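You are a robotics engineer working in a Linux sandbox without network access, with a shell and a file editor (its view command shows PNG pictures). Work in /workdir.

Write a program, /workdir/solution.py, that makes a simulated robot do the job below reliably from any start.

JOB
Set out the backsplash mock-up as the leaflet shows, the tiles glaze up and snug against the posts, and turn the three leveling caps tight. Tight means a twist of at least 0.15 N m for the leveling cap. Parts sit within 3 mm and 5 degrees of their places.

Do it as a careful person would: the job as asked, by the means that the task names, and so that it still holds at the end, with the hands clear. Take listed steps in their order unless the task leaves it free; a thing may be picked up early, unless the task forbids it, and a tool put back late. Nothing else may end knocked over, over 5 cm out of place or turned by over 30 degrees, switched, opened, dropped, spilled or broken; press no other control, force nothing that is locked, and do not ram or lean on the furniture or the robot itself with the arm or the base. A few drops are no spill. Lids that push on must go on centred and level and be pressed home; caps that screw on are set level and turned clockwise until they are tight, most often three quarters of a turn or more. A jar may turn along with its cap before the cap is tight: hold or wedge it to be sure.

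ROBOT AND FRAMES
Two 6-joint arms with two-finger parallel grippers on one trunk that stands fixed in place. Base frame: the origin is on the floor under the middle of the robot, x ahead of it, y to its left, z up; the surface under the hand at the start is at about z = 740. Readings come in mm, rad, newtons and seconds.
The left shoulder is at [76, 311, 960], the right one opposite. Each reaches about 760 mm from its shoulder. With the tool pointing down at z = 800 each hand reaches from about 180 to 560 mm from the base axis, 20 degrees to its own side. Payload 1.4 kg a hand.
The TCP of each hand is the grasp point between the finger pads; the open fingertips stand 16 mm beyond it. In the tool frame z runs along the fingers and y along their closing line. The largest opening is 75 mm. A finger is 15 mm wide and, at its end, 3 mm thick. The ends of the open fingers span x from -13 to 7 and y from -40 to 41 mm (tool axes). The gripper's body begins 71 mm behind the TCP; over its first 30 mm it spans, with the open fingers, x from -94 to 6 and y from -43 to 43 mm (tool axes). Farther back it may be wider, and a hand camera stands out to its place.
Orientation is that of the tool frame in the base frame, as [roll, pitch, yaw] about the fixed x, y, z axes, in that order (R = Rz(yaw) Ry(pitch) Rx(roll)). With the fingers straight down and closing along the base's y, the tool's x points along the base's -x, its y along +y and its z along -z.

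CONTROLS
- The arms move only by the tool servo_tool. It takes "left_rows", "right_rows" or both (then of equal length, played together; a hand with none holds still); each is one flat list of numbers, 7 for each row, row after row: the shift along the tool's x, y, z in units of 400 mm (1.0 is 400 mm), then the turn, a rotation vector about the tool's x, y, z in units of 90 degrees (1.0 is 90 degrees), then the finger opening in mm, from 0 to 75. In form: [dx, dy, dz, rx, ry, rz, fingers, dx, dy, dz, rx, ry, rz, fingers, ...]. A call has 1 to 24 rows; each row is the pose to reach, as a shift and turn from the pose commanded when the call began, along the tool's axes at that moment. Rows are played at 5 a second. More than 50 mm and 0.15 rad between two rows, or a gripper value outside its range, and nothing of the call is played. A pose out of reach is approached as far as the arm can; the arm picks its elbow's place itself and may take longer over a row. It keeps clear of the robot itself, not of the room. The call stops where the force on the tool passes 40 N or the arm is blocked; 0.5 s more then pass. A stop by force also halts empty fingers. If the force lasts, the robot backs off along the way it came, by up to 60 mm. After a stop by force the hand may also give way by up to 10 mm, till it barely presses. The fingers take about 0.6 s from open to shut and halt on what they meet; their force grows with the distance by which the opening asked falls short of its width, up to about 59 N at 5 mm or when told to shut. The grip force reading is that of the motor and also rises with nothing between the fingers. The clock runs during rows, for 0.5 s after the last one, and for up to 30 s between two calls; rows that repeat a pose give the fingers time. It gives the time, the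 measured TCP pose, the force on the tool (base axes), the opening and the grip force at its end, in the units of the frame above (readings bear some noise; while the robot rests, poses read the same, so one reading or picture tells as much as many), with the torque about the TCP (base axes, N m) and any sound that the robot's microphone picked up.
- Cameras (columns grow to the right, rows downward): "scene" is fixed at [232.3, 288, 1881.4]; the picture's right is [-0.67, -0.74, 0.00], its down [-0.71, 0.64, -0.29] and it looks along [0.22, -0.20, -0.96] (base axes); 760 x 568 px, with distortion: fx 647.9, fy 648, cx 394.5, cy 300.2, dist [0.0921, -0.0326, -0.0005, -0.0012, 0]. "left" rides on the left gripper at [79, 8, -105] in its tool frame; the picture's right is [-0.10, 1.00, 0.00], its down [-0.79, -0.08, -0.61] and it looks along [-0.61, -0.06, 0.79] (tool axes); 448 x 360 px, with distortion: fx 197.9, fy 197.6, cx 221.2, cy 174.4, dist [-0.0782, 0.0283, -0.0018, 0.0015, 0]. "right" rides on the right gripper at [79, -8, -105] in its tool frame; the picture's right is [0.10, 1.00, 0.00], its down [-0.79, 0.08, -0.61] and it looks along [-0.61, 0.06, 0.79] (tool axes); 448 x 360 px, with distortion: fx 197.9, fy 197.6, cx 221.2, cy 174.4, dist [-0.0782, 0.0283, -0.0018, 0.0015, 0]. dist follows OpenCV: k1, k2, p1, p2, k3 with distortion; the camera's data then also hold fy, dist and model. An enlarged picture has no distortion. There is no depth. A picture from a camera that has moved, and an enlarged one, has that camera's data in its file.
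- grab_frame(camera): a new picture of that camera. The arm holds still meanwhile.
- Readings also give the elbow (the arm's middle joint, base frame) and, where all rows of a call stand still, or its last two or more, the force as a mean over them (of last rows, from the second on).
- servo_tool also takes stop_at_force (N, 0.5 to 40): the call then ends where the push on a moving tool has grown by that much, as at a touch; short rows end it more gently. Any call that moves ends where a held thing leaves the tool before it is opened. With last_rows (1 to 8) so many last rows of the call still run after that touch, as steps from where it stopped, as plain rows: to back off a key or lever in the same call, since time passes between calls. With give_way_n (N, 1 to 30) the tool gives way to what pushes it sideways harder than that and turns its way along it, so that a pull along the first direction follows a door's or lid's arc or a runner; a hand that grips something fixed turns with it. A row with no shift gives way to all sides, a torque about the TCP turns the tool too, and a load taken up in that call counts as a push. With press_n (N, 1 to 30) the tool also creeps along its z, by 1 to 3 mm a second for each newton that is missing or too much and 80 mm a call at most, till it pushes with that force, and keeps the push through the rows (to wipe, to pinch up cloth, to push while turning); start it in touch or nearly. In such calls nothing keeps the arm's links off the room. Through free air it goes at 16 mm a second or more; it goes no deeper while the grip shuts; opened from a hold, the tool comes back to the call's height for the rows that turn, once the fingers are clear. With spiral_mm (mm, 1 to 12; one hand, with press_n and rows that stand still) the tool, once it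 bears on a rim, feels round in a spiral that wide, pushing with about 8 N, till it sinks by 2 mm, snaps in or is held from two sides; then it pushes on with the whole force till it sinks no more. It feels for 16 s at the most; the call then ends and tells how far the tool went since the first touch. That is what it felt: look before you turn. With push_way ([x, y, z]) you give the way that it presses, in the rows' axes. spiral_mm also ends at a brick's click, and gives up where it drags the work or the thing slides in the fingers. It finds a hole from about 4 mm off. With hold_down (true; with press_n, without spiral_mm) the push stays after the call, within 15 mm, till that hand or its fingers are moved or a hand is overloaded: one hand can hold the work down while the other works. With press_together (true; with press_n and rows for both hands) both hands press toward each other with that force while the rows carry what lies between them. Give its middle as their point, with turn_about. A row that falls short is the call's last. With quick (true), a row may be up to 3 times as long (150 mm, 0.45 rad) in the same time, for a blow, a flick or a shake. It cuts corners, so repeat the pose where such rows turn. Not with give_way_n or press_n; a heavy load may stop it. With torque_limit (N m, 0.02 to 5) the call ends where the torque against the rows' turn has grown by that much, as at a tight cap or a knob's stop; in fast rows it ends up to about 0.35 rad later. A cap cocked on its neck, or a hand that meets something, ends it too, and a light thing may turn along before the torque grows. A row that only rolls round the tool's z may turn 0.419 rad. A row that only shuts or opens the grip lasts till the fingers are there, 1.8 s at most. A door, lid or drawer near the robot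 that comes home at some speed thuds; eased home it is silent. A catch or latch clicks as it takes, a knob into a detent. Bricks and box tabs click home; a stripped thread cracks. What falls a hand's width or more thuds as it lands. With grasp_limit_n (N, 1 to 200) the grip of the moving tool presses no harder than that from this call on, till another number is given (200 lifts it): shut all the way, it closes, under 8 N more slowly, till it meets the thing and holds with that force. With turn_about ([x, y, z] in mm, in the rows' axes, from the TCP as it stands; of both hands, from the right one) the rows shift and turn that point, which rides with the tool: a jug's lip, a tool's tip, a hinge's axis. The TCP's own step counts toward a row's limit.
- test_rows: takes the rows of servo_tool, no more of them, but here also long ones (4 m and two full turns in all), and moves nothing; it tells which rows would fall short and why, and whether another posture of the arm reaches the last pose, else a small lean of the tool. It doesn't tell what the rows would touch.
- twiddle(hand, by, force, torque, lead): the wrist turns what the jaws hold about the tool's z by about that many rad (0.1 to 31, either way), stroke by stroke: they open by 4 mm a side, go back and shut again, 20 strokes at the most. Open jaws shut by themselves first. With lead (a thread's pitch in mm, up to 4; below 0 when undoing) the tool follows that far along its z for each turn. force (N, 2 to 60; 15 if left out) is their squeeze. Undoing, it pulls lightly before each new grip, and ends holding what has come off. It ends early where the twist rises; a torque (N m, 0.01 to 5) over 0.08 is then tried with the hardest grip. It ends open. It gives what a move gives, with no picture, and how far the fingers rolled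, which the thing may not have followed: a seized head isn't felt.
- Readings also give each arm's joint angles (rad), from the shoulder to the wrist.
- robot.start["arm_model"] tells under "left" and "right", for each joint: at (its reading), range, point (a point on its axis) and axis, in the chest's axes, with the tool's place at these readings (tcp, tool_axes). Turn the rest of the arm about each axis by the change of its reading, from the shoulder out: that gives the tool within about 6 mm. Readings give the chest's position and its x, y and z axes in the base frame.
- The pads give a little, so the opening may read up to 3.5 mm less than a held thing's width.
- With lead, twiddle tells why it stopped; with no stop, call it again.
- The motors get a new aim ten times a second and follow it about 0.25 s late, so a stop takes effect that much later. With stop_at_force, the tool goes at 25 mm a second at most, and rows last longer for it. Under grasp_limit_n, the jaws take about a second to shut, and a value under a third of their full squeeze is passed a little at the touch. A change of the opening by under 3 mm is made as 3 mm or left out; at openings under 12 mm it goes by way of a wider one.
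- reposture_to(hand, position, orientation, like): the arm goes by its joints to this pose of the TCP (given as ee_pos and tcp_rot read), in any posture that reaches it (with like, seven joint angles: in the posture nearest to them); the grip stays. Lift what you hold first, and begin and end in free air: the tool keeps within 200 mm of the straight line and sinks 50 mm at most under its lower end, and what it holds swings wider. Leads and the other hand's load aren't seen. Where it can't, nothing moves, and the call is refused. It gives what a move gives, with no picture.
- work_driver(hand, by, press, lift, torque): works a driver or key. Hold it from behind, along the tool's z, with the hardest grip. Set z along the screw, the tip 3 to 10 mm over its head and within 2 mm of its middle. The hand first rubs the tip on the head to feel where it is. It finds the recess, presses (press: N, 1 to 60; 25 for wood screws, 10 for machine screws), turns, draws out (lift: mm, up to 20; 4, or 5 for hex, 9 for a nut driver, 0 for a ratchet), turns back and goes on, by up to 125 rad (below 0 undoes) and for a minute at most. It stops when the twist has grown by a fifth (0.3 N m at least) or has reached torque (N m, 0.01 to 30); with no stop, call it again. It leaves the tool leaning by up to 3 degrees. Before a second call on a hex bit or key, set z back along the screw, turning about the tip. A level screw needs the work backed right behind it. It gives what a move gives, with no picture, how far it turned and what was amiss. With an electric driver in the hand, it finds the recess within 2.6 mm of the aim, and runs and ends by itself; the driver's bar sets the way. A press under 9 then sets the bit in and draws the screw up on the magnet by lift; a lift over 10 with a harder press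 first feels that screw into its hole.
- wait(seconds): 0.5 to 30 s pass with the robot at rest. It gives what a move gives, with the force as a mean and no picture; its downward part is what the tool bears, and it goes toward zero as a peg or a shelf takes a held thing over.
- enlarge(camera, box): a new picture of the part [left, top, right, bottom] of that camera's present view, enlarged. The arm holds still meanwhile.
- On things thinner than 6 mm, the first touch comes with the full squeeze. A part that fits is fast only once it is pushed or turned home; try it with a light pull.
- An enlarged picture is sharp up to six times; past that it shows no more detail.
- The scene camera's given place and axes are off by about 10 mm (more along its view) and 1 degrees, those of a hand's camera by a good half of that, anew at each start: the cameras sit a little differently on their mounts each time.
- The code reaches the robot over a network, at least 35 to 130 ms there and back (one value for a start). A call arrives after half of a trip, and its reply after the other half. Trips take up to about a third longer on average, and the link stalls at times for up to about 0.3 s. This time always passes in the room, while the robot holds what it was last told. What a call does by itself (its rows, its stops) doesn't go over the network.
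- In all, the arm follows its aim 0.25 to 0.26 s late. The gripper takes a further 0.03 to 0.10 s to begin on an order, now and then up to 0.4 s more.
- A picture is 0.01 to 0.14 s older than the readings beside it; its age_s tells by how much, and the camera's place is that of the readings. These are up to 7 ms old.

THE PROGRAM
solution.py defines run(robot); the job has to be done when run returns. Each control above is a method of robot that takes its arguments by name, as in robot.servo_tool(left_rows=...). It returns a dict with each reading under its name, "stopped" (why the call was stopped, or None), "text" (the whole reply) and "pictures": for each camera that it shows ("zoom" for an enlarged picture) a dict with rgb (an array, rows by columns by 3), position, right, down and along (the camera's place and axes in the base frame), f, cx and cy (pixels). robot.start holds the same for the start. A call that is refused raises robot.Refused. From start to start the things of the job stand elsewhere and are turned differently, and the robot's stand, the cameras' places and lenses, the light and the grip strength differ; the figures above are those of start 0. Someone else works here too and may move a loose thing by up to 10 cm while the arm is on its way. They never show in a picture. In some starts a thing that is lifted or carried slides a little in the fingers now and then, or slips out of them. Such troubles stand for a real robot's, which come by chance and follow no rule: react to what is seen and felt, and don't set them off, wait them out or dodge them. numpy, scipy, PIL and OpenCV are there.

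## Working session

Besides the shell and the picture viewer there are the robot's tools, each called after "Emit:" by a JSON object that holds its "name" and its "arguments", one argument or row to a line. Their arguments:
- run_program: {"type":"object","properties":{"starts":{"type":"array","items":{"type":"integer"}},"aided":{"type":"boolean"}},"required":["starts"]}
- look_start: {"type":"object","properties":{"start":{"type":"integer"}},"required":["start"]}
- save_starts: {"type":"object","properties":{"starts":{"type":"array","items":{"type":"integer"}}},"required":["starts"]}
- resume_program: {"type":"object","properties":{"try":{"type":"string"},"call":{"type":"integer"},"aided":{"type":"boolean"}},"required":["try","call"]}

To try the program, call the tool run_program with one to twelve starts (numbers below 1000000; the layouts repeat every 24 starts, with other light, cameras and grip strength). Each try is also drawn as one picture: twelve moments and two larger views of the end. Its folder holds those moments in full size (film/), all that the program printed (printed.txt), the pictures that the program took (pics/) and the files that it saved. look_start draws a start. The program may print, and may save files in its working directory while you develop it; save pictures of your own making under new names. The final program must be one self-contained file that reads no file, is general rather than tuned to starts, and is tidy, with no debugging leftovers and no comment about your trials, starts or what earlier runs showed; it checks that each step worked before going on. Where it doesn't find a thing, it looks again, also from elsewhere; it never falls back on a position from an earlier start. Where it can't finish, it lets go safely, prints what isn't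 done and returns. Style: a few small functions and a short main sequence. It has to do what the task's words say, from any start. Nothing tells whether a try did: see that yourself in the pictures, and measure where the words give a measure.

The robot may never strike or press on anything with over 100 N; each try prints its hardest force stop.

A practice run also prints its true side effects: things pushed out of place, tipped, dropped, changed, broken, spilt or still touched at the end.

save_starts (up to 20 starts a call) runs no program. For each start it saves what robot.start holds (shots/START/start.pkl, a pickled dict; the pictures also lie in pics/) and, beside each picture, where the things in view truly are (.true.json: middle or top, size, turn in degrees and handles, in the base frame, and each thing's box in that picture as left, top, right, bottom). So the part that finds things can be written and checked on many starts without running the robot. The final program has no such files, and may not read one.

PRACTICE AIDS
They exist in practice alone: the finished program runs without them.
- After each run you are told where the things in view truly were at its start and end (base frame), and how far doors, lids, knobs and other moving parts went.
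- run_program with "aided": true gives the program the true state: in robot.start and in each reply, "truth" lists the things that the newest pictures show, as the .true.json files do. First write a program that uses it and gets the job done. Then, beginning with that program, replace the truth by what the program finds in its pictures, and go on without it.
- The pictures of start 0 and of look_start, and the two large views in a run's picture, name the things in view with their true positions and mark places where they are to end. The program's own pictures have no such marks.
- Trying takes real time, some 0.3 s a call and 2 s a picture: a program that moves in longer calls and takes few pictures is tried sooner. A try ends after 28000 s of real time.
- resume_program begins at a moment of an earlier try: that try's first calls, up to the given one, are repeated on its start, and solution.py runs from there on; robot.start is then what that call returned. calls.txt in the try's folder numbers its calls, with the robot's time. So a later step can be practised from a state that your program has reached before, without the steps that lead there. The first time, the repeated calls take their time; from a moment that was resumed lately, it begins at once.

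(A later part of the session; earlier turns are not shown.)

```bash
cd /workdir/dev; cat src/50_bench*
```

```text
# ---------------------------------------------------------------- the bench

SWEET_RAY = np.array([0, -0.34, 0.94])
GOOD = 0.78
VIEWPOINTS = [(0, 0), (10, 50), (10, -50)]

# Views of the board for the calibration: lean, roll, spin, distance, and a shift along the board.
CALIBRATION_VIEWS = [(5, 0, 0, 260, 0), (35, 0, 0, 230, 50), (-10, 0, 0, 190, -50), (30, 0, 60, 220, 0),
                     (0, 0, 95, 190, 50), (10, -25, 80, 200, -50), (15, -25, 0, 210, 0), (15, 25, 0, 210, 50),
                     (10, 25, -80, 200, -50), (0, 0, -95, 190, 0), (30, 0, -60, 220, 50)]


def outer_points(arm):
    """Points of the hand and of what it holds, in the tool frame."""
    return np.vstack([hand_points(arm.opening)] + ([carry(arm.grasp, arm.held.points)] if arm.held else []))


class Bench:
    """The arms and what is known of the table."""

    def __init__(self, robot):
        self.arms = [Arm(robot, 'left'), Arm(robot, 'right')]
        self.top, self.board, self.things, self.surveys = None, None, [], 0
        self.done, self.lost_on_board, self.misses = [], set(), defaultdict(list)

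    def all_but(self, *things):
        return [thing for thing in self.things if thing not in things]

    def part_in(self, slot):
        return next((thing for thing in self.things if thing.slot is slot), None)

    def on_board(self, thing, margin=0):
        return np.all(np.abs(carry(inv(self.board.pose), [thing.place])[0, :2]) < (185 + margin, 80 + margin))

    def headroom(self, points):
        """How far each set of points lies above the height at which it can pass over everything."""
        floor = np.full(points.shape[:-1], TABLE + (48 if self.board else 85))
        if self.board:
            over = np.all(np.abs(carry(inv(self.board.pose), points)[..., :2]) < (225, 120), -1)
            floor[over] = BOARD_TOP + (58 if any(thing.slot for thing in self.things if thing.kind == 'cap') else 48)
        return (points[..., 2] - floor).min(-1)

    def route(self, arm, q, spare):
        """Joint positions that rise clear of everything, swing over and come down at q."""
        points = outer_points(arm)
        poses = arm.true_pose(np.linspace(arm.q, q, 24))
        placed = carry(poses, points)
        limit = min([thing.corners[:, 0].min() - 25 for thing in self.things if thing.kind == 'leaflet'], default=700)
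        over = shift(-np.maximum(placed[..., 0].max(1) - max(limit, placed[[0, -1], :, 0].max()), 0)) @ poses
        rise = maximum_filter1d(np.maximum(spare - self.headroom(carry(over, points)), 0), 5)
        over = shift(z=rise) @ over
        over = shift(maximum_filter1d(np.maximum(-body_gap(over), 0), 3)) @ over
        path = arm.joints(np.vstack([straight(poses[0], over[0]), over, straight(over[-1], poses[-1])]))
        return np.clip(path, LOWEST, HIGHEST)

    def travel(self, arm, q, opening=None):
        """Takes an arm to the joint position q, with the other one out of its way."""
        if slack(q) < -0.02:
            raise Trouble('the %s arm cannot reach there' % arm.side)
        for other in self.arms:
            if other is not arm and not other.is_parked and q is not arm.parked:
                self.travel(other, other.parked)
        if not any(arm.follow(self.route(arm, q, spare), opening, pace) for spare, pace in ((0, 1), (15, 0.6), (40, 0.4))):
            raise Trouble('the %s arm was stopped on its way' % arm.side)

    def face(self, point, lean=0, roll=0, spin=0, distance=200, arms=None):
        """Brings a camera to look at a point, as nearly in the given way as it can; gives its arm, or None."""
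        tilt, twist, farther = grid(np.arange(-40, 62, 4), (0, 40, -40, 80, -80), (0, 50))
        best = np.inf, None, None
        for arm in arms or self.arms:
            away, relief = (point - arm.base[:3, 3])[:2], Relief(self.all_but(arm.held))
            tools = (turn(Z, np.arctan2(away[1], away[0])) @ turn(Y, -(lean + tilt) * DEG)
                     @ turn(X, roll * DEG) @ turn(Z, (spin + twist) * DEG) @ DOWN)
            tools[:, :3, 3] = point - carry(tools @ arm.camera, SWEET_RAY * (distance + farther)[:, None, None])[:, 0]
            q, placed = arm.joints(tools), carry(tools, outer_points(arm))
            fine = (slack(q) > 0) & (q[:, 2] > STIFF_ELBOW) & (self.headroom(placed) > -8) & (body_gap(tools) > 8)
            cost = np.abs(tilt) + 1.5 * np.abs(twist) + farther + norm(away) / 4 + 22 * arm.is_parked
            cost[~fine | (relief.clearance(placed, 20) < 0)] = np.inf
            best = min(best, (cost.min(), arm, q[cost.argmin()]), key=lambda choice: choice[0])
        _, arm, q = best
        if arm:
            self.travel(arm, q, None if arm.held else 75)
        return arm

    def survey(self, sideways=1):
        """Pictures of the whole table."""
        views = []
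        for arm in self.arms:
            for azimuth in np.array([42, 21, 0, -21, -42]) * DEG * arm.outward:
                point = carry(flat(arm.base, TABLE) @ turn(Z, azimuth), [(440, 0, 0)])[0]
                if self.face(point, 0, 15 * arm.outward * sideways, -90 * arm.outward * sideways, 330, [arm]):
                    views.append(View(arm))
        return views

    def take_stock(self):
        """Finds the board, calibrates the arms on it, and finds the parts."""
        views = []
        for sideways in (1, -1, 0):
            views += self.survey(sideways)
            self.top, self.things = read_map(views)
            self.board = next((thing for thing in self.things if thing.kind == 'board'), None)
            if self.board:
                break
        else:
            raise Trouble('the board was not found')
        fits = []
        for arm in self.arms[::-1]:
            for lean, roll, spin, distance, aside in CALIBRATION_VIEWS:
                along = np.clip(carry(inv(self.board.pose), [arm.base[:3, 3]])[0, 0], -60, 60) + aside
                if self.face(carry(self.board.pose, [(along, 0, 0)])[0], lean, roll, spin, distance, [arm]):
                    views.append(View(arm))
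                    fit = self.find_board(views[-1], either_way=not fits)
                    if fit.score > GOOD:
                        self.board.pose = self.board.pose if fits else flat(fit.pose, BOARD_TOP)
                        fits.append(fit)
                        calibrate(self.arms, fits, self.board)
            if sum(fit.view.arm is arm for fit in fits) < 4:
                raise Trouble('the %s camera could not measure the board' % arm.side)
        self.top, things = read_map(views)
        self.things = [self.board] + [thing for thing in things if thing.kind != 'board' and not self.on_board(thing)]

    def strangers(self, views, known):
        """The parts in the views, on the table or on the board, that are not among the known ones."""
        return [thing for floor in (TABLE, BOARD_TOP) for thing in spot_things(views, floor, known)
                if thing.kind in GRIPS and self.top.depth(thing.place) > 10
                and (self.on_board(thing) if floor > TABLE else not self.on_board(thing, 5))]

    def look_again(self):
        """Surveys the table anew, from another side, and adds the parts that are not accounted for."""
        self.surveys += 1
        self.things += self.strangers(self.survey((1, -1, 0)[self.surveys % 3]), self.things)

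    def examine(self, thing):
        """Measures a thing that lies about, or near where it was, from several sides if need be; else forgets it."""
        if self.on_board(thing, 10):
            self.lost_on_board.add(thing.kind)
        for lean, spin in VIEWPOINTS + VIEWPOINTS[:1]:
            arm = self.face(thing.place, lean, 0, spin, 250 if thing.kind == 'trim' else 190)
            if arm:
                if self.measure(arm, thing, afresh=True) and (thing.kind != 'trim' or self.measure_end(thing)):
                    return True
                near = [found for found in self.strangers([View(arm)], self.all_but(thing)) if found.kind == thing.kind]
                thing.pose = min(near + [thing] * (not near), key=lambda found: norm(found.place - thing.place)).pose
        self.things.remove(thing)
        return False

    def loose(self, kind):
        """The measured parts of a kind that are not yet in place; only those on the board if some lie there."""
        for look in range(5):
            if look:
                self.look_again()
            things = [thing for thing in self.things if thing.kind == kind and not thing.slot]
            things = [thing for thing in things if self.on_board(thing)] or things
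            things = [thing for thing in things if thing.measured or self.examine(thing)]
            if sum(thing.kind == kind for thing in self.things) >= sum(slot.kind == kind for slot in SLOTS):
                self.lost_on_board.discard(kind)
            if things and kind not in self.lost_on_board:
                return things
        raise Trouble('a %s cannot be found' % kind)

    def find_board(self, view, either_way=False):
        return max((best_fit(view, 'board', around(self.board.pose @ turn(Z, angle), 20, 2), [20, 20, 15, 0.06, 0.06, 0.06],
                             pivot=view.tool, search=15) for angle in (0, np.pi)[:1 + either_way]), key=lambda fit: fit.score)

    def move_board(self, pose):
        for thing in self.things:
            if thing.slot:
                thing.pose = pose @ inv(self.board.pose) @ thing.pose
        self.board.pose = pose

    def measure_board(self, arm):
        """Updates the board, and with it all that lies on it, from a picture; tells whether that worked."""
        view, screens = View(arm), [thing for thing in self.things if thing.slot or thing is arm.held]
        landmarks = [thing for thing in screens if thing.slot in self.done and thing.slot in BETWEEN_POSTS]
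        for scale, needed in ((1, GOOD - 0.08), (4, GOOD)):
            fit = Fit(view, 'board', self.board.pose, scale * np.array([2, 2, 2, 0.006, 0.006, 0.008]),
                      flat(view.tool, BOARD_TOP), screens, 4 * scale, landmarks)
            if fit.score > needed:
                self.move_board(fit.pose)
                return True
        return False

    def locate_board(self):
        """Makes sure of the board's place from a view of the whole of it, if need be after a new survey."""
        was = self.board.pose
        for lean, spin in VIEWPOINTS:
            arm = self.face(self.board.place, lean, 0, spin, 250)
            if arm and self.measure_board(arm):
                if norm((self.board.pose - was)[:2, 3]) > 12:
                    raise Trouble('the board has moved')
                return
            for found in spot_things(self.survey(), TABLE):
                if found.kind == 'board':
                    self.move_board(found.pose @ turn(Z, np.pi * (found.pose[:3, X] @ was[:3, X] < 0)))
        raise Trouble('the board cannot be found')

    def hover(self, arm, tool, opening=None):
        """Brings the hand to a pose given in the board's frame, and measures the board from there."""
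        for first in (True, False):
            self.travel(arm, arm.joints(self.board.pose @ tool), opening)
            if arm.held:
                self.measure_held(arm)
            if self.measure_board(arm) or not first:
                return
            self.locate_board()

    def close_up(self, arm, thing, margin=22):
        middle = carry(thing.pose, [thing.corners.mean(0)])[0]
        distance = norm(middle - (arm.pose @ arm.camera)[:3, 3])
        return View(arm, middle, np.clip(0.85 * distance / (norm(np.ptp(thing.corners, axis=0)) / 2 + margin), 1, 4))

    def measure(self, arm, thing, afresh=False):
        """Updates a thing that lies about from a close picture; tells whether it was there."""
        view, others = self.close_up(arm, thing), self.all_but(thing)
        if not afresh:
            fit = Fit(view, thing.kind, thing.pose, [0.3 if thing.kind == 'trim' else 8, 8, 1.5, 0.015, 0.015, 0.1], None, others, 7)
        else:
            guesses = resting_poses(thing, BOARD_TOP if self.on_board(thing) else TABLE)
            fit = best_fit(view, thing.kind, guesses, [8, 8, 2, 0.015, 0.015, 0.25], None, others, 10, enough=2)
            if fit.score < 0.88 and self.on_board(thing, 40):
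                guesses = [shift(z=6) @ guess for guess in ([*guesses, fit.pose] if thing.kind in TOPPLED else around(guesses[0], 12, 2))]
                fit = best_fit(view, thing.kind, guesses + [fit.pose], [8, 8, 10, 0.15, 0.15, 0.25], None, others, 10)
        printed = fit.pose[Z, 3] < BOARD_TOP - 5 and self.on_board(Thing(thing.kind, fit.pose), -5)
        if fit.score > GOOD and not printed:
            thing.pose, thing.measured = at_rest(fit.pose, thing), True
        return fit.score > GOOD and not printed

    def measure_end(self, trim, end=None):
        """Updates the trim from a close picture of an end, which alone shows where it lies lengthwise; gives that view, or None."""
        end = end or min(PINS, key=lambda x: min(norm((trim.pose @ shift(x) - arm.base)[:2, 3]) for arm in self.arms))
        aboard, point = self.on_board(trim), carry(trim.pose, [(end, 0, 0)])[0]
        for lean, spin in VIEWPOINTS:
            arm = self.face(point, lean + 12, 0, spin, 170)
            if arm and (not aboard or self.measure_board(arm)):
                fit = best_fit(View(arm, point, 3), 'trim', trim.pose @ shift((0, 9, -9, 18, -18)),
                               [6, 2, 1, 0.01, 0.03 if aboard else 0.003, 0.03], trim.pose @ shift(-end), self.all_but(trim))
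                if fit.score > GOOD:
                    trim.pose = fit.pose
                    return fit.view
        return None

    def measure_held(self, arm):
        """Updates how the held thing sits in the fingers."""
        arm.held.pose = arm.pose @ arm.grasp
        view, scores = self.close_up(arm, arm.held), []
        for scale in (1, 3):
            fit = Fit(view, arm.held.kind, arm.held.pose, scale * np.array([1.5, 1, 1.2, 0.01, 0.02, 0.01]),
                      pivot=view.tool @ shift(z=10), search=4 * scale)
            if fit.score > GOOD or fit.score > 0.55 and fit.hits.mean() > 0.65 and arm.held.kind in TOPPLED:
                arm.held.pose, arm.grasp = fit.pose, arm.camera @ fit.seen
                return
            scores.append(fit.score)
        if max(scores) < 0.35:
            raise Trouble('the %s sits askew in the fingers' % arm.held.kind)


# The turns by which a part can fall over.
TOPPLED = {'spacer': [turn(X, 44 * DEG), turn(X, 106 * DEG), turn(Y, 96.5 * DEG)], 'cap': [turn(X, 97.5 * DEG)]}


def resting_on(floor, thing, poses):
    """The poses, raised or lowered till the thing touches the floor."""
    return shift(z=floor - carry(poses, thing.corners)[..., Z].min(-1)) @ poses


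def resting_poses(thing, floor):
    """The ways in which a thing may lie that look alike on the map."""
    if thing.kind not in TOPPLED:
        return flat(thing.pose, floor) @ turn(Z, np.array([0, 90] if thing.kind == 'half tile' else [0]) * DEG)
    middle = shift(z=thing.corners[:, Z].max() / 2)
    level = flat(thing.pose @ middle, 0) @ turn(Z, np.arange(12) * 30 * DEG)
    poses = [level[:6 if thing.kind == 'spacer' else 1]] + [level @ fall for fall in TOPPLED[thing.kind]]
    return resting_on(floor, thing, np.vstack(poses) @ inv(middle))


def at_rest(pose, thing):
    """The measured pose of a thing, made level and set on the table or the board where it nearly is so."""
    if pose[Z, Z] > np.cos(min(2.5 * DEG, 2.5 / thing.corners[:, X].max())):
        pose = flat(pose, pose[Z, 3])
    low = carry(pose, thing.corners)[:, Z].min()
    return resting_on(next((floor for floor in (TABLE, BOARD_TOP) if -8 < low - floor < 1), low), thing, pose)
```

```bash
cd /workdir/dev; cat src/60_plan*
```

```text
# ---------------------------------------------------------------- planning

class Slot:
    """Where a part belongs on the board, the offsets (x, y, yaw) through which it slides there, and the force that seats it."""

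    def __init__(self, kind, x, y, z=0.0, yaw=0, way=((0, 0, 0),), press=(0, 0, 0)):
        self.kind, self.seat, self.press = kind, shift(x, y, z) @ turn(Z, yaw * DEG), press
        self.way = [shift(x + dx, y + dy) @ turn(Z, spin * DEG) @ shift(-x, -y) for dx, dy, spin in way]

    def __str__(self):
        return 'the %s at (%.0f, %.0f) on the board' % (self.kind, *self.seat[:2, 3])


# A full tile barely fits between two posts, so it enters corner first and is swung in along the middle post.
CORNER_FIRST = np.array([(6, 13, 4), (6, 6.5, 4), (-10, 6, 4), (-10, 0, 2), (-6, -1.5, 0)])
DIAGONAL = np.array([(5, 5, 0), (-1, -1, 0)])
BETWEEN_POSTS = [Slot('teal tile', 52 * side, 26.8, way=CORNER_FIRST * (side, 1, side), press=(0, -3, 0)) for side in (-1, 1)]
FAR_ROW = BETWEEN_POSTS + [Slot('half tile', 129.8 * side, 26.8, way=DIAGONAL * (side, 1, 1), press=(-2.5 * side, -2, 0))
                           for side in (-1, 1)]
NEAR_ROW = [Slot('teal tile' if side else 'cream tile', 104.6 * side, -26.8, way=[(3.6 * side, -20, 0)]) for side in (0, -1, 1)]
SPACERS = [Slot('spacer', 52.3 * side, -30, 1.7, yaw=90) for side in (-1, 1)]
TRIM = Slot('trim', 0, PIN_Y)
CAPS = [Slot('cap', x, 0, TILE_THICK) for x in sorted(POSTS, key=abs)]
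SLOTS = FAR_ROW + NEAR_ROW + SPACERS + [TRIM] + CAPS
HOVER, PUSH_GAP, PUSH_HEIGHT = 45.0, 8.0, 4.0
SWING = np.array([0, 1, -1, 0]) * DEG
PITCH, THREAD, FIRST_TURN, TIGHT = 3.0, 12.0, turn(Z, -60 * DEG), 0.15

# How each part is taken: the hand's turns and its shifts along the part, pairs of a sideways tilt and
# the height of the fingertips over the part's underside, and the openings for taking it and letting it go.
Grip = namedtuple('Grip', 'spins shifts stances wide narrow')
FULL_TILE = Grip((0, 180), (-30, -15, 0, 15, 30), [(0, 2.5)], 69, 61)
GRIPS = {
    'teal tile': FULL_TILE,
    'cream tile': FULL_TILE,
    'half tile': Grip((0, 90, 180, 270), (-12, -6, 0, 6, 12), [(0, 2.5)], 69, 60),
    'trim': Grip((0, 180), range(-80, 81, 20), [(0, 5.0), (12, 1.0), (-12, 1.0)], 32, 23),
    'spacer': Grip(np.add.outer((0, 180), (-60, -48, -36, -24, -12, 0, 12, 24, 36, 48, 60, 70, 80, 90, 100, 110)).ravel(), (0,), [(0, 13.0), (0, 17.0)], 32, 27),
    'cap': Grip(range(0, 360, 15), (0,), [(0, 15.0)], 46, 38),
}
PINCH = shift(z=11)


def grasps(kind, leans=range(-30, 56, 5), shifts=None):
    """Tool poses in the part's frame, and what each of them costs."""
    grip = GRIPS[kind]
    spin, along, lean, stance = grid(grip.spins, shifts or grip.shifts, leans, range(len(grip.stances)))
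    roll, height = np.array(grip.stances)[stance].T
    tools = turn(Z, spin * DEG) @ shift(along) @ turn(X, roll * DEG) @ turn(Y, -lean * DEG) @ DOWN @ inv(PINCH)
    tips = np.transpose(grid([FINGER[0, 1], FRONT], (-grip.wide / 2, grip.wide / 2), [TIP]))
    cost = np.abs(lean - 5) / 60 + np.abs(along) / 45 + (stance > 0)
    if kind == 'spacer':
        cost += np.abs(np.sin(spin * DEG)) + 3 * np.abs(np.sin(2 * spin * DEG))
    return shift(z=height - carry(tools, tips)[..., 2].min(-1)) @ tools, cost


def squared(kind, tools):
    """The grasps as they are once the fingers have shut and turned the part flush with their faces."""
    closing = tools[..., :3, Y]
    flush = closing * (1, 1, 0) if kind == 'cap' else closing.round()
    swing = np.arcsin(np.cross(closing, flush / norm(flush, axis=-1, keepdims=True)))
    middle = (tools @ PINCH)[..., :3, 3]
    return to_pose(np.concatenate([middle, swing], -1)) @ shift(*-middle.T) @ tools


def strain(arm, tools):
    """What it costs the arm to take up the poses: more near the limits of its joints, endless beyond.

    With a nearly straight elbow the joints' friction reads as a force that can stop the arm.
    """
    q = arm.joints(tools)
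    room, elbow = slack(q), q[..., 2]
    cost = 3 * np.maximum(0.3 - room, 0) + 3 * np.maximum(STIFF_ELBOW + 0.2 - elbow, 0) + 35 * np.maximum(TAUT_ELBOW - elbow, 0)
    fine = (room > 0.05) & (elbow > arm.straightest) & (slack(arm.joints(shift(z=HOVER) @ tools)) > 0.02)
    return np.where(fine & (body_gap(tools) > 8), cost, np.inf)


def effort(relief, arm, tools, opening):
    """The strain of the poses, and more where the hand comes near something."""
    cost = strain(arm, tools)
    fine = np.isfinite(cost)
    points = carry(tools[fine], hand_points(opening))
    cost[fine] += np.where(relief.clearance(points, 2) > -0.5, 0.6 * (relief.clearance(points, 7) < -0.5), np.inf)
    return cost


def symmetries(kind):
    return turn(Z, np.arange(0, 360, 15 if kind == 'cap' else 180) * DEG)


def seatings(slot):
    """The poses, in the board's frame, in which a part can be brought to its slot, and their costs.

    For more reach a tile may be tilted about its edge at the posts.
    """
    spins, row = symmetries(slot.kind), np.sign(slot.seat[Y, 3])
    tilt, spin = grid((0, 5, 10, 15) if 'tile' in slot.kind else (0,), range(len(spins)))
    return slot.seat @ shift(y=-25 * row) @ turn(X, row * tilt * DEG) @ shift(y=25 * row) @ spins[spin], tilt / 6


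def placing_costs(relief, arm, board, slot, tools):
    """The cost of each seating with each of the grasps."""
    seats, cost = seatings(slot)
    seats = shift(z=6 * (slot is TRIM) + 11 * (slot in CAPS)) @ seats
    stages = [slot.way[0] @ seats] + [seats] * (slot in FAR_ROW) + [seats @ FIRST_TURN] * (slot in CAPS)
    return cost[:, None] + np.max([effort(relief, arm, (board.pose @ stage)[:, None] @ tools, GRIPS[slot.kind].narrow)
                                   for stage in stages], 0)


def crowding(relief, top, thing, poses):
    """How near the thing comes to others in each pose on the table: 0 with room for the hand, endless with none."""
    points = carry(poses, thing.points)
    points[..., 2] = TABLE + 4
    fine = (relief.clearance(points, 1) > 0) & (top.depth(points).min(1) > 20) & (points[..., 0].min(1) > 235)
    return np.where(fine, 2 * (relief.clearance(points, 12) < 0) + (relief.clearance(points, 28) < 0), np.inf)


def free_spots(relief, top, thing):
    """Poses on the table at which the thing can be put down for a new grasp."""
    x, y, yaw = grid(np.arange(290, 600, 40), np.arange(-480, 481, 40), np.arange(0, 180, 180 if thing.kind == 'cap' else 20))
    spots = shift(x, y, TABLE) @ turn(Z, yaw * DEG)
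    return spots[crowding(relief, top, thing, spots) == 0]


Plan = namedtuple('Plan', 'cost thing arm grasp spot')


def plan_move(bench, thing, slot):
    """The best way to take the thing: to its slot, or to a spot from which it can go there."""
    tools, cost = grasps(thing.kind)
    held, wide, relief = squared(thing.kind, tools), GRIPS[thing.kind].wide, Relief(bench.all_but(thing))
    slanted = np.where(np.abs((thing.pose @ tools)[:, Z, Y]) > 0.35, np.inf, 0)
    taking = [cost + slanted + effort(relief, arm, thing.pose @ tools, wide) for arm in bench.arms]
    askew = np.where((held * tools)[:, :3, Y].sum(1) < 0.9, np.inf, 0)
    placing = [askew + placing_costs(relief, arm, bench.board, slot, held).min(0) for arm in bench.arms]
    if np.min(placing) == np.inf:
        raise Trouble('no hand reaches the place of %s' % slot)
    plans = [Plan((take + place).min(), thing, arm, tools[(take + place).argmin()], None)
             for arm, take, place in zip(bench.arms, taking, placing)]
    if min(plan.cost for plan in plans) > 2.5 + np.min(taking) + np.min(cost + placing):
        spots = free_spots(relief, bench.top, thing)
        totals = sum(np.min([via(arm, spots, poses, costs) for arm, costs in zip(bench.arms, both)], 0)
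                     for poses, both in ((held, taking), (tools, cost + placing)))
        for i in np.argsort(totals)[:min(12, np.isfinite(totals).sum())]:
            leaving, retaking = (np.array([effort(relief, arm, spots[i] @ poses, wide) for arm in bench.arms]) for poses in (held, tools))
            number, best = np.unravel_index((taking + leaving).argmin(), leaving.shape)
            total = 2 + (taking + leaving).min() + (retaking + cost + placing).min()
            plans.append(Plan(total, thing, bench.arms[number], tools[best], spots[i]))
    if thing.kind in TOPPLED and thing.pose[Z, Z] < 0.9 and min(plan.cost for plan in plans) == np.inf:
        return plan_righting(bench, thing)
    return min(plans, key=lambda plan: plan.cost)


def via(arm, spots, tools, costs):
    """For each spot, the least cost of a grasp that also works there."""
    best = np.argsort(costs)[:min(24, np.isfinite(costs).sum())]
    if len(best) == 0 or len(spots) == 0:
        return np.full(len(spots), np.inf)
    return (strain(arm, spots[:, None] @ tools[best]) + costs[best]).min(1)


def plan_righting(bench, thing):
    """The best way to pinch a fallen part and put it down so far tipped up that it rights itself, or else better aligned for that."""
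    relief, wide, top = Relief(bench.all_but(thing)), GRIPS[thing.kind].wide, thing.pose[:3, Z]
    waist, stable = (20, 35) if thing.kind == 'cap' else (10, 50 if abs(thing.pose[Z, Y]) > 0.5 else 18)
    part = inv(shift(*thing.place + waist * top) @ turn(Z, np.arctan2(top[Y], top[X]))) @ thing.pose
    side, skew, lean, rise = grid((0, 180), (0, -20, 20), range(-35, 56, 10), (1, 4))
    tools = inv(part) @ shift(z=rise) @ turn(Z, (side + skew) * DEG) @ turn(Y, -lean * DEG) @ DOWN @ inv(PINCH)
    places = np.unique(free_spots(relief, bench.top, thing)[:, :2, 3], axis=0)
    tilt, plans = np.arccos(top[Z]) / DEG, []
    for arm in bench.arms:
        taking = np.abs(skew) / 10 + rise / 6 + effort(relief, arm, thing.pose @ tools, wide)
        near = places[np.argsort(norm(places - arm.base[:2, 3] - (370, 0), axis=1))[:8]]
        place, yaw, left = grid(range(len(near)), range(0, 360, 30), [*range(stable, 0, -10), tilt])
        spots = resting_on(TABLE, thing, shift(*near[place].T) @ turn(Z, yaw * DEG) @ turn(Y, (left - tilt) * DEG) @ part)
        outcome = np.where(left > stable, 12, 4 + left / stable) + np.cos(yaw * DEG)
        for i in np.argsort(taking)[:min(40, np.isfinite(taking).sum())]:
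            total = taking[i] + outcome + effort(relief, arm, shift(z=2) @ spots @ squared(thing.kind, tools[i]), wide)
            plans.append(Plan(total.min(), thing, arm, tools[i], spots[total.argmin()]))
    return min(plans, key=lambda plan: plan.cost, default=Plan(np.inf, thing, None, None, None))


def fingertip_poses(arm, point):
    """Tool poses with the lowest corner of the shut fingers at a point, and their costs.

    The rubber of the fingertips only bears up to a lean of 45 degrees.
    """
    away = point - arm.base[:3, 3]
    lean, spin = grid(np.arange(-10, 45, 6), np.arange(-108, 109, 18))
    tools = turn(Z, np.arctan2(away[1], away[0])) @ turn(Y, -lean * DEG) @ turn(Z, spin * DEG) @ DOWN
    tips = carry(tools, FINGER_EDGES[:4])
    weights = np.exp(-2 * tips[..., 2:])
    lowest = (tips * weights).sum(1) / weights.sum(1)
    lowest[:, 2] = tips[..., 2].min(1)
    return shift(*(point - lowest).T) @ tools, np.abs(lean) / 40 + np.abs(spin) / 400


def distances_to_go(bench, relief, thing, cell):
    """For a grid of shifts of the thing, the cost of dragging it on to where it is easy to take."""
    steps = np.arange(-25, 26) * cell
    poses = shift(*grid(steps, steps)) @ thing.pose
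    toll = 1 + crowding(relief, bench.top, thing, poses)
    to_go = np.full(len(poses), np.inf)
    tools, cost = grasps(thing.kind, leans=(-5, 10, 25), shifts=(0,))
    to_go[toll < 5] = 6 * np.min([cost + effort(relief, arm, poses[toll < 5, None] @ tools, GRIPS[thing.kind].wide)
                                  for arm in bench.arms], (0, 2))
    to_go += 2 * toll
    to_go, toll = to_go.reshape(len(steps), -1), toll.reshape(len(steps), -1)
    for _ in steps:
        to_go = np.minimum(to_go, minimum_filter(to_go, 3) + toll)
    return np.minimum(to_go, minimum_filter(to_go, 3) + 4)


def plan_drag(bench, thing, cell=20):
    """The best straight pull, with a fingertip on its top, for a thing that cannot be taken where it lies."""
    relief = Relief(bench.all_but(thing))
    angles = yaw_of(thing.pose) + np.arange(24) * 15 * DEG
    ways = np.column_stack([np.cos(angles), np.sin(angles)])
    shifts = ways[:, None] * cell * np.arange(1, 21)[:, None]
    moves = shift(shifts[..., 0], shifts[..., 1])
    toll = 1 + crowding(relief, bench.top, thing, moves.reshape(-1, 4, 4) @ thing.pose).reshape(moves.shape[:2])
    left = distances_to_go(bench, relief, thing, cell)[tuple(np.moveaxis(np.int32((shifts / cell).round()) + 25, -1, 0))]
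    route = (0.7 * toll.cumsum(1) + left) / 4
    size, best = thing.corners.max(0), Plan(np.inf, thing, None, None, None)
    spots = {(x * (size[0] - inset), y * max(size[1] - inset, 0), inset)
             for inset in (12, 7) for x in (-1, -0.5, 0, 0.5, 1) for y in (-1, 0, 1)}
    for x, y, inset in spots:
        point = carry(thing.pose, [(x, y, size[2])])[0]
        lever = (point - thing.place)[:2]
        skew = (np.abs(ways @ (lever[1], -lever[0])) + np.maximum(-ways @ lever, 0)) / (20 + size[0] / 3) + (12 - inset) / 3
        for arm in bench.arms:
            tools, cost = fingertip_poses(arm, point)
            cost = cost + effort(relief, arm, tools, 0)
            for i in np.argsort(cost)[:min(3, np.isfinite(cost).sum())]:
                total = np.where(np.isfinite(route), 0.0, np.inf)
                total[total == 0] = effort(relief, arm, moves[total == 0] @ tools[i], 0)
                total = cost[i] + np.maximum.accumulate(total, 1) + route + skew[:, None]
                if total.min() < best.cost:
                    best = Plan(total.min(), thing, arm, inv(thing.pose) @ tools[i], moves.reshape(-1, 4, 4)[total.argmin()] @ thing.pose)
    return best


def plan_slide(bench, tile, way):
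    """The plan to slide a tile that lies on the board, with a fingertip on its middle."""
    relief, move, plans = Relief(bench.all_but(tile)), shift(*bench.board.pose[:3, :3] @ way), []
    for arm in bench.arms:
        tools, cost = fingertip_poses(arm, tile.place + TILE_THICK * UP)
        cost = cost + np.maximum(effort(relief, arm, tools, 0), effort(relief, arm, move @ tools, 0))
        plans.append(Plan(cost.min() + arm.is_parked, tile, arm, inv(tile.pose) @ tools[cost.argmin()], move @ tile.pose))
    return min(plans, key=lambda plan: plan.cost)


def plan_push(bench, tile, way):
    """The plan to stand the shut fingers behind a tile on the board, so that they push it that way as they open."""
    relief, plans = Relief(bench.all_but(tile)), []
    frame = tile.slot.seat @ turn(Z, np.arctan2(-way[X], way[Y]))
    aside, ahead = (inv(bench.board.pose @ frame) @ tile.pose)[:2, 3]
    spin, lean, roll = grid((0, 180), range(-30, 46, 5), (0, 6, 12, 18))
    stroke = PUSH_GAP - ahead
    tools, sinking = turn(Z, spin * DEG) @ turn(Y, -lean * DEG) @ DOWN, stroke * np.sin(roll * DEG)
    tools = turn(X, -roll * DEG) @ turn(Z, TAPER * tools[:, X, Z]) @ tools
    tools = shift(z=PUSH_HEIGHT + 0.7 * sinking - carry(tools, FINGER_EDGES)[..., Z].min(1)) @ tools
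    edges = carry(tools, FINGER_EDGES)
    low, high = (extreme(edges, axis=1, initial=start, where=edges[..., Z:] < TILE_THICK) for extreme, start in ((np.min, 99), (np.max, -99)))
    behind = ahead - tile.corners.max(0) @ np.abs(way) - PUSH_GAP
    tools = frame @ shift((aside - low[:, X] - high[:, X]) / 2, behind - high[:, Y]) @ tools
    for arm in bench.arms:
        cost = np.max([effort(relief, arm, bench.board.pose @ tools, opening) for opening in (0, 2 * stroke)], 0)
        cost += np.where(sinking < 4.5, np.abs(lean) / 12 + roll / 8, np.inf)
        plans.append(Plan(cost.min() + arm.is_parked / 2, tile, arm, tools[cost.argmin()], None))
    return min(plans, key=lambda plan: plan.cost)


def plan_turning(bench, cap):
    """The arm and its tool poses, in the frame of the cap's seat, for the longest clockwise stroke."""
    relief, plans = Relief(bench.all_but(cap)), []
    for lean in range(0, 46, 5):
        tools = turn(Z, -np.arange(72) * 10 * DEG) @ grasps('cap', leans=(lean,))[0][0]
        for arm in bench.arms:
            cost = np.max([effort(relief, arm, bench.board.pose @ cap.slot.seat @ shift(z=z) @ tools, GRIPS['cap'].wide)
                           for z in (0, 12)], 0)
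            for first, count in zip(*grid(range(36), range(4, 17))):
                total = cost[first:first + count].max() + lean / 50 + 12 / count + arm.is_parked / 3
                plans.append(Plan(total, cap, arm, tools[first:first + count], None))
    return min(plans, key=lambda plan: plan.cost)
```

```bash
cd /workdir/dev; cat src/70_skills* src/80_job*
```

```text
# ---------------------------------------------------------------- taking and putting down

def approach(bench, plan, opening):
    """Brings the hand over a thing, makes sure that it is still there, and gives the tool pose at it."""
    arm, thing, expected = plan.arm, plan.thing, plan.thing.place
    if not np.isfinite(plan.cost):
        raise Trouble('the %s is out of reach' % thing.kind)
    bench.travel(arm, arm.joints(shift(z=HOVER) @ thing.pose @ plan.grasp), opening)
    if not bench.measure(arm, thing) or norm(thing.place - expected) > 12:
        thing.measured = False
        raise Trouble('the %s is not where it was' % thing.kind)
    return thing.pose @ plan.grasp


def pick(bench, plan):
    """Takes a thing.  The fingers centre and square it; the readings tell the rest of the grasp."""
    arm, thing = plan.arm, plan.thing
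    tool = approach(bench, plan, GRIPS[thing.kind].wide)
    arm.glide(shift(z=16) @ tool)
    arm.settle_at(tool)
    arm.steer(tool, (1.2, 2, 2), flat(tool, 0))
    arm.grip(0)
    arm.held, thing.slot = thing, None
    arm.grasp = to_pose(to_step(inv(arm.pose) @ tool) * (1, 0, 1, 0, 1, 0)) @ inv(squared(thing.kind, plan.grasp))
    arm.check_hold()
    if thing.kind == 'half tile' and (arm.width > 48) != (abs(plan.grasp[Y, Y]) > 0.7):
        arm.grasp = arm.grasp @ turn(Z, 90 * DEG)
        let_go(arm)
        raise Trouble('the half tile lies the other way round')
    arm.glide(shift(z=25) @ arm.pose)


def let_go(arm, rise=30):
    thing = arm.held
    thing.pose, arm.held = arm.pose @ arm.grasp, None
    arm.grip(arm.width + 11)
    arm.glide(shift(z=14) @ arm.pose, shift(z=rise) @ arm.pose)


def put_down(bench, arm, spot):
    thing = arm.held
    bench.travel(arm, arm.joints(shift(z=25) @ spot @ inv(arm.grasp)))
    arm.glide(shift(z=-3) @ spot @ inv(arm.grasp), pace=0.15)
    arm.glide(arm.pose)
    let_go(arm)
    thing.pose, thing.measured = flat(thing.pose, TABLE), False


def drag(bench, plan, press=4.5):
    """Presses a fingertip on the thing and slides it to the plan's spot."""
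    arm, thing = plan.arm, plan.thing
    expected, start = thing.place, approach(bench, plan, 0)
    move = (plan.spot[:3, 3] - expected)[:2]
    arm.settle_at(shift(z=4) @ start)
    arm.steer(start, (1.5, 1.5, 5))
    arm.glide(start, pace=0.1, force=-1.5 * UP)
    arm.glide(start, force=-press * UP)
    arm.glide(shift(*move) @ start, pace=0.25, force=np.append((1 + 0.45 * press) * move / norm(move), -press))
    end = arm.pose
    arm.glide(end)
    arm.glide(shift(z=25) @ end)
    thing.pose, thing.measured = shift(*(end - start)[:2, 3]) @ thing.pose, False


def slide(bench, tile, way):
    """Drags a tile that lies on the board by a shift in the board's frame."""
    plan = plan_slide(bench, tile, way)
    drag(bench, plan, press=7)
    tile.pose = plan.spot


def fetch(bench, slot):
    """Gets a part for the slot into a hand that can put it there."""
    for _ in range(10):
        things = bench.loose(slot.kind)
        plan = min((plan_move(bench, thing, slot) for thing in things), key=lambda plan: plan.cost)
        if np.isfinite(plan.cost):
            pick(bench, plan)
            if plan.spot is None:
                return plan
            put_down(bench, plan.arm, plan.spot)
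        elif 'tile' in slot.kind and bench.on_board(plan.thing):
            slide(bench, plan.thing, (0, 12 * np.sign((inv(bench.board.pose) @ plan.thing.pose)[Y, 3]), 0))
        else:
            drag(bench, min((plan_drag(bench, thing) for thing in things), key=lambda plan: plan.cost))
    raise Trouble('no %s could be taken' % slot.kind)


# ---------------------------------------------------------------- work on the board

def hover_over(bench, plan, slot, height):
    """Brings the held part over its slot and measures the board; gives the tool pose for an offset from the seat."""
    arm, relief = plan.arm, Relief(bench.all_but(plan.thing))
    seat = seatings(slot)[0][placing_costs(relief, arm, bench.board, slot, squared(slot.kind, plan.grasp[None])).argmin()]
    bench.hover(arm, shift(z=height) @ slot.way[0] @ seat @ inv(arm.grasp))

    def tool(offset=np.eye(4), z=0.0):
        return bench.board.pose @ shift(z=z) @ offset @ seat @ inv(arm.grasp)

    return arm, tool


def offset_of(bench, thing):
    """How far a part is from its seat: x and y along the board, z, and its turn in degrees."""
    pose = inv(bench.board.pose) @ thing.pose
    spin, period = (yaw_of(pose) - yaw_of(thing.slot.seat)) / DEG, 180
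    return np.append(pose[:3, 3] - thing.slot.seat[:3, 3], (spin + period / 2) % period - period / 2)


def inspect(bench, thing):
    """Measures a part against the board, both in one view, and gives its offset from its seat."""
    for rings, (lean, spin) in enumerate(VIEWPOINTS, 1):
        arm = bench.face(thing.place, lean, 0, spin, 170)
        if arm and bench.measure_board(arm):
            guess = flat(inv(bench.board.pose) @ thing.pose, thing.slot.seat[2, 3])
            fit = best_fit(bench.close_up(arm, thing), thing.kind, bench.board.pose @ around(guess, 4, rings),
                           [3, 3, 0.2, 0.002, 0.002, 0.04], others=bench.all_but(thing), search=3)
            if fit.score > GOOD:
                thing.pose, thing.measured = fit.pose, True
                return offset_of(bench, thing)
    bench.locate_board()
    thing.slot, thing.measured = None, False
    raise Trouble('the %s is not to be seen in its place' % thing.kind)


def leave_in(arm, slot):
    arm.glide(arm.pose)
    arm.held.slot = slot
    let_go(arm)


def lay_far_tile(bench, plan, slot):
    """Slides the tile in against the posts."""
    arm, tool = hover_over(bench, plan, slot, 24)
    arm.settle_at(tool(slot.way[0], 4))
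    arm.steer(tool(slot.way[0], 3), (1.2, 1.2, 1), bench.board.pose)
    arm.glide(tool(slot.way[0], 0), pace=0.1, relax=False)
    arm.glide(*[tool(offset, -0.5) for offset in slot.way], pace=0.06)
    arm.glide(tool(slot.way[-1], -1), pace=0.1, force=bench.board.pose[:3, :3] @ slot.press - 0.7 * UP)
    leave_in(arm, slot)


def snug_far_tile(bench, tile):
    """Slides the tile up to the posts where it is not there yet; tells whether it lies right."""
    for attempt in range(3):
        x, y, _, spin = inspect(bench, tile)
        if max(abs(x), abs(y), abs(spin)) > 4.5:
            return False
        if max(abs(x) - 0.4, y, abs(spin) - 0.6) < 0.9 + 0.3 * attempt:
            if tile.slot in BETWEEN_POSTS:
                tile.pose = shift(*-x * bench.board.pose[:3, X]) @ tile.pose
            return True
        slide(bench, tile, 1.5 * np.array(tile.slot.press))
        tile.pose = bench.board.pose @ tile.slot.seat
    return False


def lay_near_tile(bench, plan, slot):
    """Lays the tile before its place, where the fingers have room."""
    arm, tool = hover_over(bench, plan, slot, 24)
    arm.settle_at(tool(slot.way[0], 2.5))
    bench.measure_board(arm)
    arm.steer(tool(slot.way[0], 2), (0.6, 2, 1), bench.board.pose)
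    arm.held.slot = slot
    let_go(arm)


def push(bench, tile, way, beyond):
    """Pushes a tile along one of the board's axes to its seat and so far beyond, by opening the fingers behind it."""
    plan, move = plan_push(bench, tile, way), way * -(offset_of(bench, tile)[:3] @ way)
    if not np.isfinite(plan.cost):
        return slide(bench, tile, move + beyond * way)
    arm, openings = plan.arm, np.arange(0, 76, 5)
    fingers = FINGER_EDGES + np.multiply.outer(openings / 2, np.sign(FINGER_EDGES) * (0, 1, 0))
    bench.hover(arm, shift(z=HOVER) @ plan.grasp, 0)
    for rise in (0, 2):
        arm.settle_at(shift(z=rise) @ bench.board.pose @ plan.grasp)
        arm.steer(bench.board.pose @ plan.grasp, (1.2, 1.2, 0.5), bench.board.pose)
        bench.measure_board(arm)
        if carry(arm.pose, FINGER_EDGES)[:, Z].min() > bench.board.place[Z] + 0.7:
            break
    for extra in (beyond, 0, 0, 0):
        edges = carry(inv(bench.board.pose @ tile.slot.seat) @ arm.pose, fingers)
        reaches = np.where(edges[..., Z] < TILE_THICK + 0.5, edges @ way, -999).max(1)
        opening = np.interp(extra - tile.corners.max(0) @ np.abs(way), reaches, openings)
        if opening > arm.opening + 2:
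            arm.grip(min(max(opening, arm.opening + 3), 75))
    arm.grip(max(arm.opening - 12, 0))
    arm.glide(shift(z=30) @ arm.pose)
    tile.pose = shift(*bench.board.pose[:3, :3] @ move) @ tile.pose


def snug_near_tile(bench, tile):
    """Pushes the tile up to its post and then along it; tells whether it came to lie right."""
    side = np.sign(tile.slot.seat[X, 3])
    for leeway in np.arange(0.8, 1.7, 0.1):
        x, y, _, spin = inspect(bench, tile)
        if max(abs(x), abs(y + 15), abs(spin)) > 17:
            return False
        if side * x < -leeway:
            slide(bench, tile, (2 * side, 0, 0))
        elif max(-y, abs(spin)) > leeway:
            push(bench, tile, np.array([0, 1, 0]), 2.5)
        elif abs(x) > leeway:
            push(bench, tile, np.array([-np.sign(x), 0, 0]), 0)
        else:
            return True
    return False


def lower_into(bench, arm, aim, within, depth):
    """Lines the held part up over the tool pose that `aim` gives, and dips; tells how far it sank past that pose."""
    arm.settle_at(shift(z=3.5) @ aim())
    bench.measure_board(arm)
    rim = aim()
    arm.steer(shift(z=-depth / 4) @ rim, within, bench.board.pose)
    arm.dip(rim[Z, 3] - depth)
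    return (rim - arm.pose)[Z, 3]


def find_joint(bench, arm, slot):
    """The x of the tile edges on both sides of a spacer's slot, in the board's frame."""
    view, edges = View(arm, carry(bench.board.pose, [slot.seat[:3, 3]])[0], 1.8), []
    for tile in bench.things:
        if tile.slot in NEAR_ROW and abs((tile.slot.seat - slot.seat)[X, 3]) < 60:
            fit = best_fit(view, tile.kind, tile.pose @ shift((0, 2, -2, 4, -4, 6, -6)), [1.5, 1, 0.2, 0.002, 0.002, 0.015],
                           others=bench.all_but(tile), search=2)
            tile.pose = fit.pose if fit.score > GOOD else tile.pose
            ends = carry(inv(bench.board.pose) @ tile.pose, [(-50, 0, 0), (50, 0, 0)])[:, X]
            edges.append(ends[np.abs(ends - slot.seat[X, 3]).argmin()])
    return np.sort(edges)


def set_spacer(bench, plan, slot):
    """Lowers the spacer's tapered blade into the joint, all the way if it has to wedge the tiles apart."""
    arm, tool = hover_over(bench, plan, slot, 22)
    for aside in (0, 0, 0.7, -0.7, 0, 1.4, -1.4, 0):
        edges = find_joint(bench, arm, slot)
        offset = shift(edges.mean() - slot.seat[X, 3] + aside, np.clip(-0.5 * sum(bench.misses[slot]), -3, 3))
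        if lower_into(bench, arm, lambda: tool(offset, BLADE), (0.35, 1.0, 1.0), 4) > 2.4:
            break
        arm.glide(tool(offset, 20))
        bench.measure_held(arm)
        bench.measure_board(arm)
    else:
        raise Trouble('%s does not go in' % slot)
    if np.ptp(edges) < 3.7:
        arm.glide(tool(offset), pace=0.08, force=-UP)
    leave_in(arm, slot)


def open_joint(bench, slot):
    """Slides the outer tile away where the joint has got too narrow for its spacer."""
    side = np.sign(slot.seat[X, 3])
    middle, outer = bench.part_in(NEAR_ROW[0]), bench.part_in(NEAR_ROW[1 if side < 0 else 2])
    for _ in range(3):
        if side * (inspect(bench, middle) - inspect(bench, outer))[X] < 1.8:
            break
        slide(bench, outer, (3 * side, 0, 0))


def close_row(bench):
    """Pushes the near row against the posts, and from its ends against the spacers, the worst fault first."""
    for leeway in np.arange(0.8, 1.7, 0.1):
        faults = []
        for tile in map(bench.part_in, NEAR_ROW):
            (x, y, _, spin), side = inspect(bench, tile), np.sign(tile.slot.seat[X, 3])
            faults += [(side * x, tile, (-side, 0, 0), 0), (max(-y, abs(spin)) - 0.5, tile, (0, 1, 0), 2.5)]
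        fault, tile, way, beyond = max(faults, key=lambda fault: fault[0])
        if fault < leeway:
            return
        push(bench, tile, np.array(way), beyond)
    raise Trouble('the near row does not close up')


def snug_spacer(bench, spacer):
    """Makes room for the other spacer or, once both are in, closes up the row; tells whether this one sits right."""
    other = next(slot for slot in SPACERS if slot is not spacer.slot)
    if bench.part_in(other):
        close_row(bench)
    else:
        open_joint(bench, other)
    (x, y, _, spin), misses = inspect(bench, spacer), bench.misses[spacer.slot]
    if abs(spin) < 4 and np.hypot(x if bench.part_in(other) else 0.8, y) < min(1.8 + 0.15 * len(misses), 2.6):
        return True
    misses.append(y)
    return False


def about(slot, motion):
    """A motion round a slot, as an offset in the board's frame."""
    middle = shift(*slot.seat[:2, 3])
    return middle @ motion @ inv(middle)


def hang_trim(bench, plan, slot):
    """Rests the trim on the pins, swings it gently till it sinks, and lays it against the tiles."""
    arm, tool = hover_over(bench, plan, slot, 25)
    for aside, steps in ((-1, 3), (-2.5, 5), (0, 5)):
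        arm.settle_at(tool(shift(y=aside), 14))
        bench.measure_board(arm)
        for along, swing in [(0, 0), (0, 1.5)] + [(1.8 * (k + 1) * side, 1.5) for k in range(steps) for side in (-1, 1)]:
            arm.glide(*tool(about(slot, shift(along, aside) @ turn(Z, swing * SWING)), 6), pace=0.1, force=-1.5 * UP)
            if (inv(bench.board.pose) @ arm.pose @ arm.grasp)[Z, 3] < 7.5:
                arm.glide(*tool(about(slot, shift(along) @ turn(Z, 1.5 * SWING)), 6), pace=0.1,
                          force=1.5 * (bench.board.pose[:3, Y] - UP))
                return leave_in(arm, slot)
        arm.glide(shift(z=14) @ arm.pose, pace=0.1)
        bench.measure_held(arm)
    raise Trouble('the trim does not find its pins')


def hole_miss(bench, trim, pin):
    """How far the trim's hole is from sitting on the pin at that x of the board."""
    end, top = pin * np.sign(trim.pose[:3, X] @ bench.board.pose[:3, X]), trim.corners[:, Z].max()
    view = bench.measure_end(trim, end)
    if not view:
        trim.slot, trim.measured = None, False
        raise Trouble('the trim is not to be seen in its place')
    hole, eye = carry(inv(bench.board.pose), [carry(trim.pose, [(end, 0, top)])[0], view.pose[:3, 3]])
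    if hole[Z] < top + 3:
        hole += (eye - hole) * (top - hole[Z]) / (eye - hole)[Z]
    return hole - (pin, PIN_Y, top)


def snug_trim(bench, trim):
    """Nudges the trim towards the tiles while only one of its holes is on a pin; tells whether both are."""
    for leeway in (2.8, 3.4, 4):
        misses = np.array([hole_miss(bench, trim, pin) for pin in PINS])
        seated = (norm(misses[:, :2], axis=1) < leeway) & (misses[:, Z] < 1)
        if seated.all():
            return True
        if seated.any():
            trim.pose = bench.board.pose @ shift(y=misses[:, Y].mean()) @ TRIM.seat
            push(bench, trim, np.array([0, 1, 0]), 3)
            trim.pose = bench.board.pose @ TRIM.seat
    return False


def start_cap(bench, plan, slot):
    """Lowers the cap over its post and starts it on the thread."""
    arm, tool = hover_over(bench, plan, slot, 36)
    for x, y in ((0, 0), (0, 0), (1.8, 0), (-1.8, 0), (0, 1.8), (0, -1.8)):
        if lower_into(bench, arm, lambda: tool(shift(x, y), POST_HEIGHT - TILE_THICK), (0.6, 0.6, 10), 7) > 4.5:
            arm.glide(tool(z=THREAD - 1), pace=0.1, force=-UP)
            arm.glide(tool(about(slot, FIRST_TURN), THREAD - 1.5), force=-UP)
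            return leave_in(arm, slot)
        arm.glide(tool(z=36))
        bench.measure_held(arm)
    raise Trouble('%s does not go over its post' % slot)


def height_of_cap(bench, arm, cap):
    """Measures how high the cap still is over its seat."""
    seat = bench.board.pose @ cap.slot.seat
    guess = seat @ shift(z=offset_of(bench, cap)[Z])
    view = bench.close_up(arm, cap)
    for aside in (0.7, 4):
        fit = Fit(view, 'cap', guess, [aside, aside, 2, 0.005, 0.005, 0.01], search=4 + aside)
        if fit.score > 0.6:
            break
    if fit.score < 0.4:
        cap.slot, cap.measured = None, False
        raise Trouble('the cap is not on its post')
    height = np.clip((fit.pose - seat)[Z, 3], 0, THREAD)
    cap.pose = seat @ shift(z=height)
    return height


def bears_twist(bench, arm, slot):
    """Twists the cap with the hardest grip; tells whether it bore well over the twist that counts as tight."""
    arm.grip(0)
    for _ in range(2):
        onward = bench.board.pose @ about(slot, turn(Z, -DEG)) @ inv(bench.board.pose)
        arm.glide(onward @ arm.pose, force=(0, 0, 0, 0, 0, -2000 * TIGHT), relax=False)
    lag = arm.aim - arm.q - arm.lead(arm.q)
    twist = (abs(lag[5]) - FRICTION[5]) * STIFFNESS[5] / abs(arm.pose[Z, Z])
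    arm.glide(arm.pose)
    return twist > 1.9 * TIGHT


def tighten(bench, cap):
    """Turns the cap down stroke by stroke, with a grip so light that it slips at the seat, till it is tight."""
    plan, wide = plan_turning(bench, cap), GRIPS['cap'].wide
    if not np.isfinite(plan.cost):
        raise Trouble('%s cannot be turned' % cap.slot)
    arm, sinking = plan.arm, np.arange(len(plan.grasp)) * PITCH / 36

    def stroke(height):
        return bench.board.pose @ cap.slot.seat @ shift(z=np.maximum(height - sinking, 0)) @ plan.grasp

    bench.hover(arm, cap.slot.seat @ shift(z=THREAD + 35) @ plan.grasp[0], wide)
    height = height_of_cap(bench, arm, cap)
    to_go, tight = height + 1, False
    arm.settle_at(stroke(height)[0])
    for _ in range(int(2 * THREAD / sinking[-1])):
        tight = to_go < 0 and bears_twist(bench, arm, cap.slot)
        if tight:
            break
        arm.grip(0, grasp_limit_n=12)
        arm.glide(*stroke(height)[1:], pace=0.85, torque_limit=0.25)
        arm.grip(wide, grasp_limit_n=200)
        reached = norm(to_step(inv(arm.pose) @ stroke(height))[:, 3:], axis=1).argmin()
        cap.pose = shift(z=-min(sinking[reached], height)) @ cap.pose
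        arm.glide(*stroke(height - sinking[reached])[reached::-1], pace=1.2)
        height = height_of_cap(bench, arm, cap)
        to_go = max(to_go - sinking[reached if height > 2.5 else -1], height - 2.5)
    arm.grip(wide)
    arm.glide(shift(z=30) @ arm.pose)
    if not tight:
        raise Trouble('%s does not get tight' % cap.slot)
    return True


# ---------------------------------------------------------------- the job

def set_aside(bench):
    """Puts down what the hands hold."""
    for arm in bench.arms:
        if arm.held:
            relief = Relief(bench.all_but(arm.held))
            spots = np.vstack(free_spots(relief, bench.top, arm.held)[:, None] @ symmetries(arm.held.kind))
            cost = effort(relief, arm, shift(z=5) @ spots @ inv(arm.grasp), GRIPS[arm.held.kind].wide)
            put_down(bench, arm, spots[np.argmin(cost + norm(spots[:, :2, 3] - arm.pose[:2, 3], axis=1) / 300)])


def fill(bench, slot, place, secure):
    """Brings a part to the slot and secures it there; takes it again until it sits right."""
    for _ in range(12):
        try:
            set_aside(bench)
            if not bench.part_in(slot):
                place(bench, fetch(bench, slot), slot)
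            part = bench.part_in(slot)
            if secure(bench, part):
                return
            part.slot, part.measured = None, False
        except Trouble as trouble:
            print('Trying again:', trouble)
    raise Trouble('%s is not in place' % slot)


def in_order(bench, slots):
    """The slots of a step.  The joint nearer to the loose spacers comes first, and is checked again after the other."""
    if slots is not SPACERS:
        return slots
    spacers = [thing.place for thing in bench.things if thing.kind == 'spacer']
    first, second = sorted(slots, key=lambda slot: sum(norm((bench.board.pose @ slot.seat)[:3, 3] - place) for place in spacers))
    return first, second, first


STEPS = [(FAR_ROW, lay_far_tile, snug_far_tile), (NEAR_ROW, lay_near_tile, snug_near_tile),
         (SPACERS, set_spacer, snug_spacer), ([TRIM], hang_trim, snug_trim), (CAPS, start_cap, tighten)]


def run(robot):
    bench = Bench(robot)
    try:
        bench.take_stock()
        for slots, place, secure in STEPS:
            for slot in in_order(bench, slots):
                fill(bench, slot, place, secure)
                bench.done.append(slot)
    except (Trouble, robot.Refused) as trouble:
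        print('Stopped: %s.  Not done: %s.' % (trouble, '; '.join(str(slot) for slot in SLOTS if slot not in bench.done)))
    try:
        set_aside(bench)
        for arm in bench.arms:
            bench.travel(arm, arm.parked)
    except (Trouble, robot.Refused) as trouble:
        print('The arms are not parked: %s.' % trouble)
```

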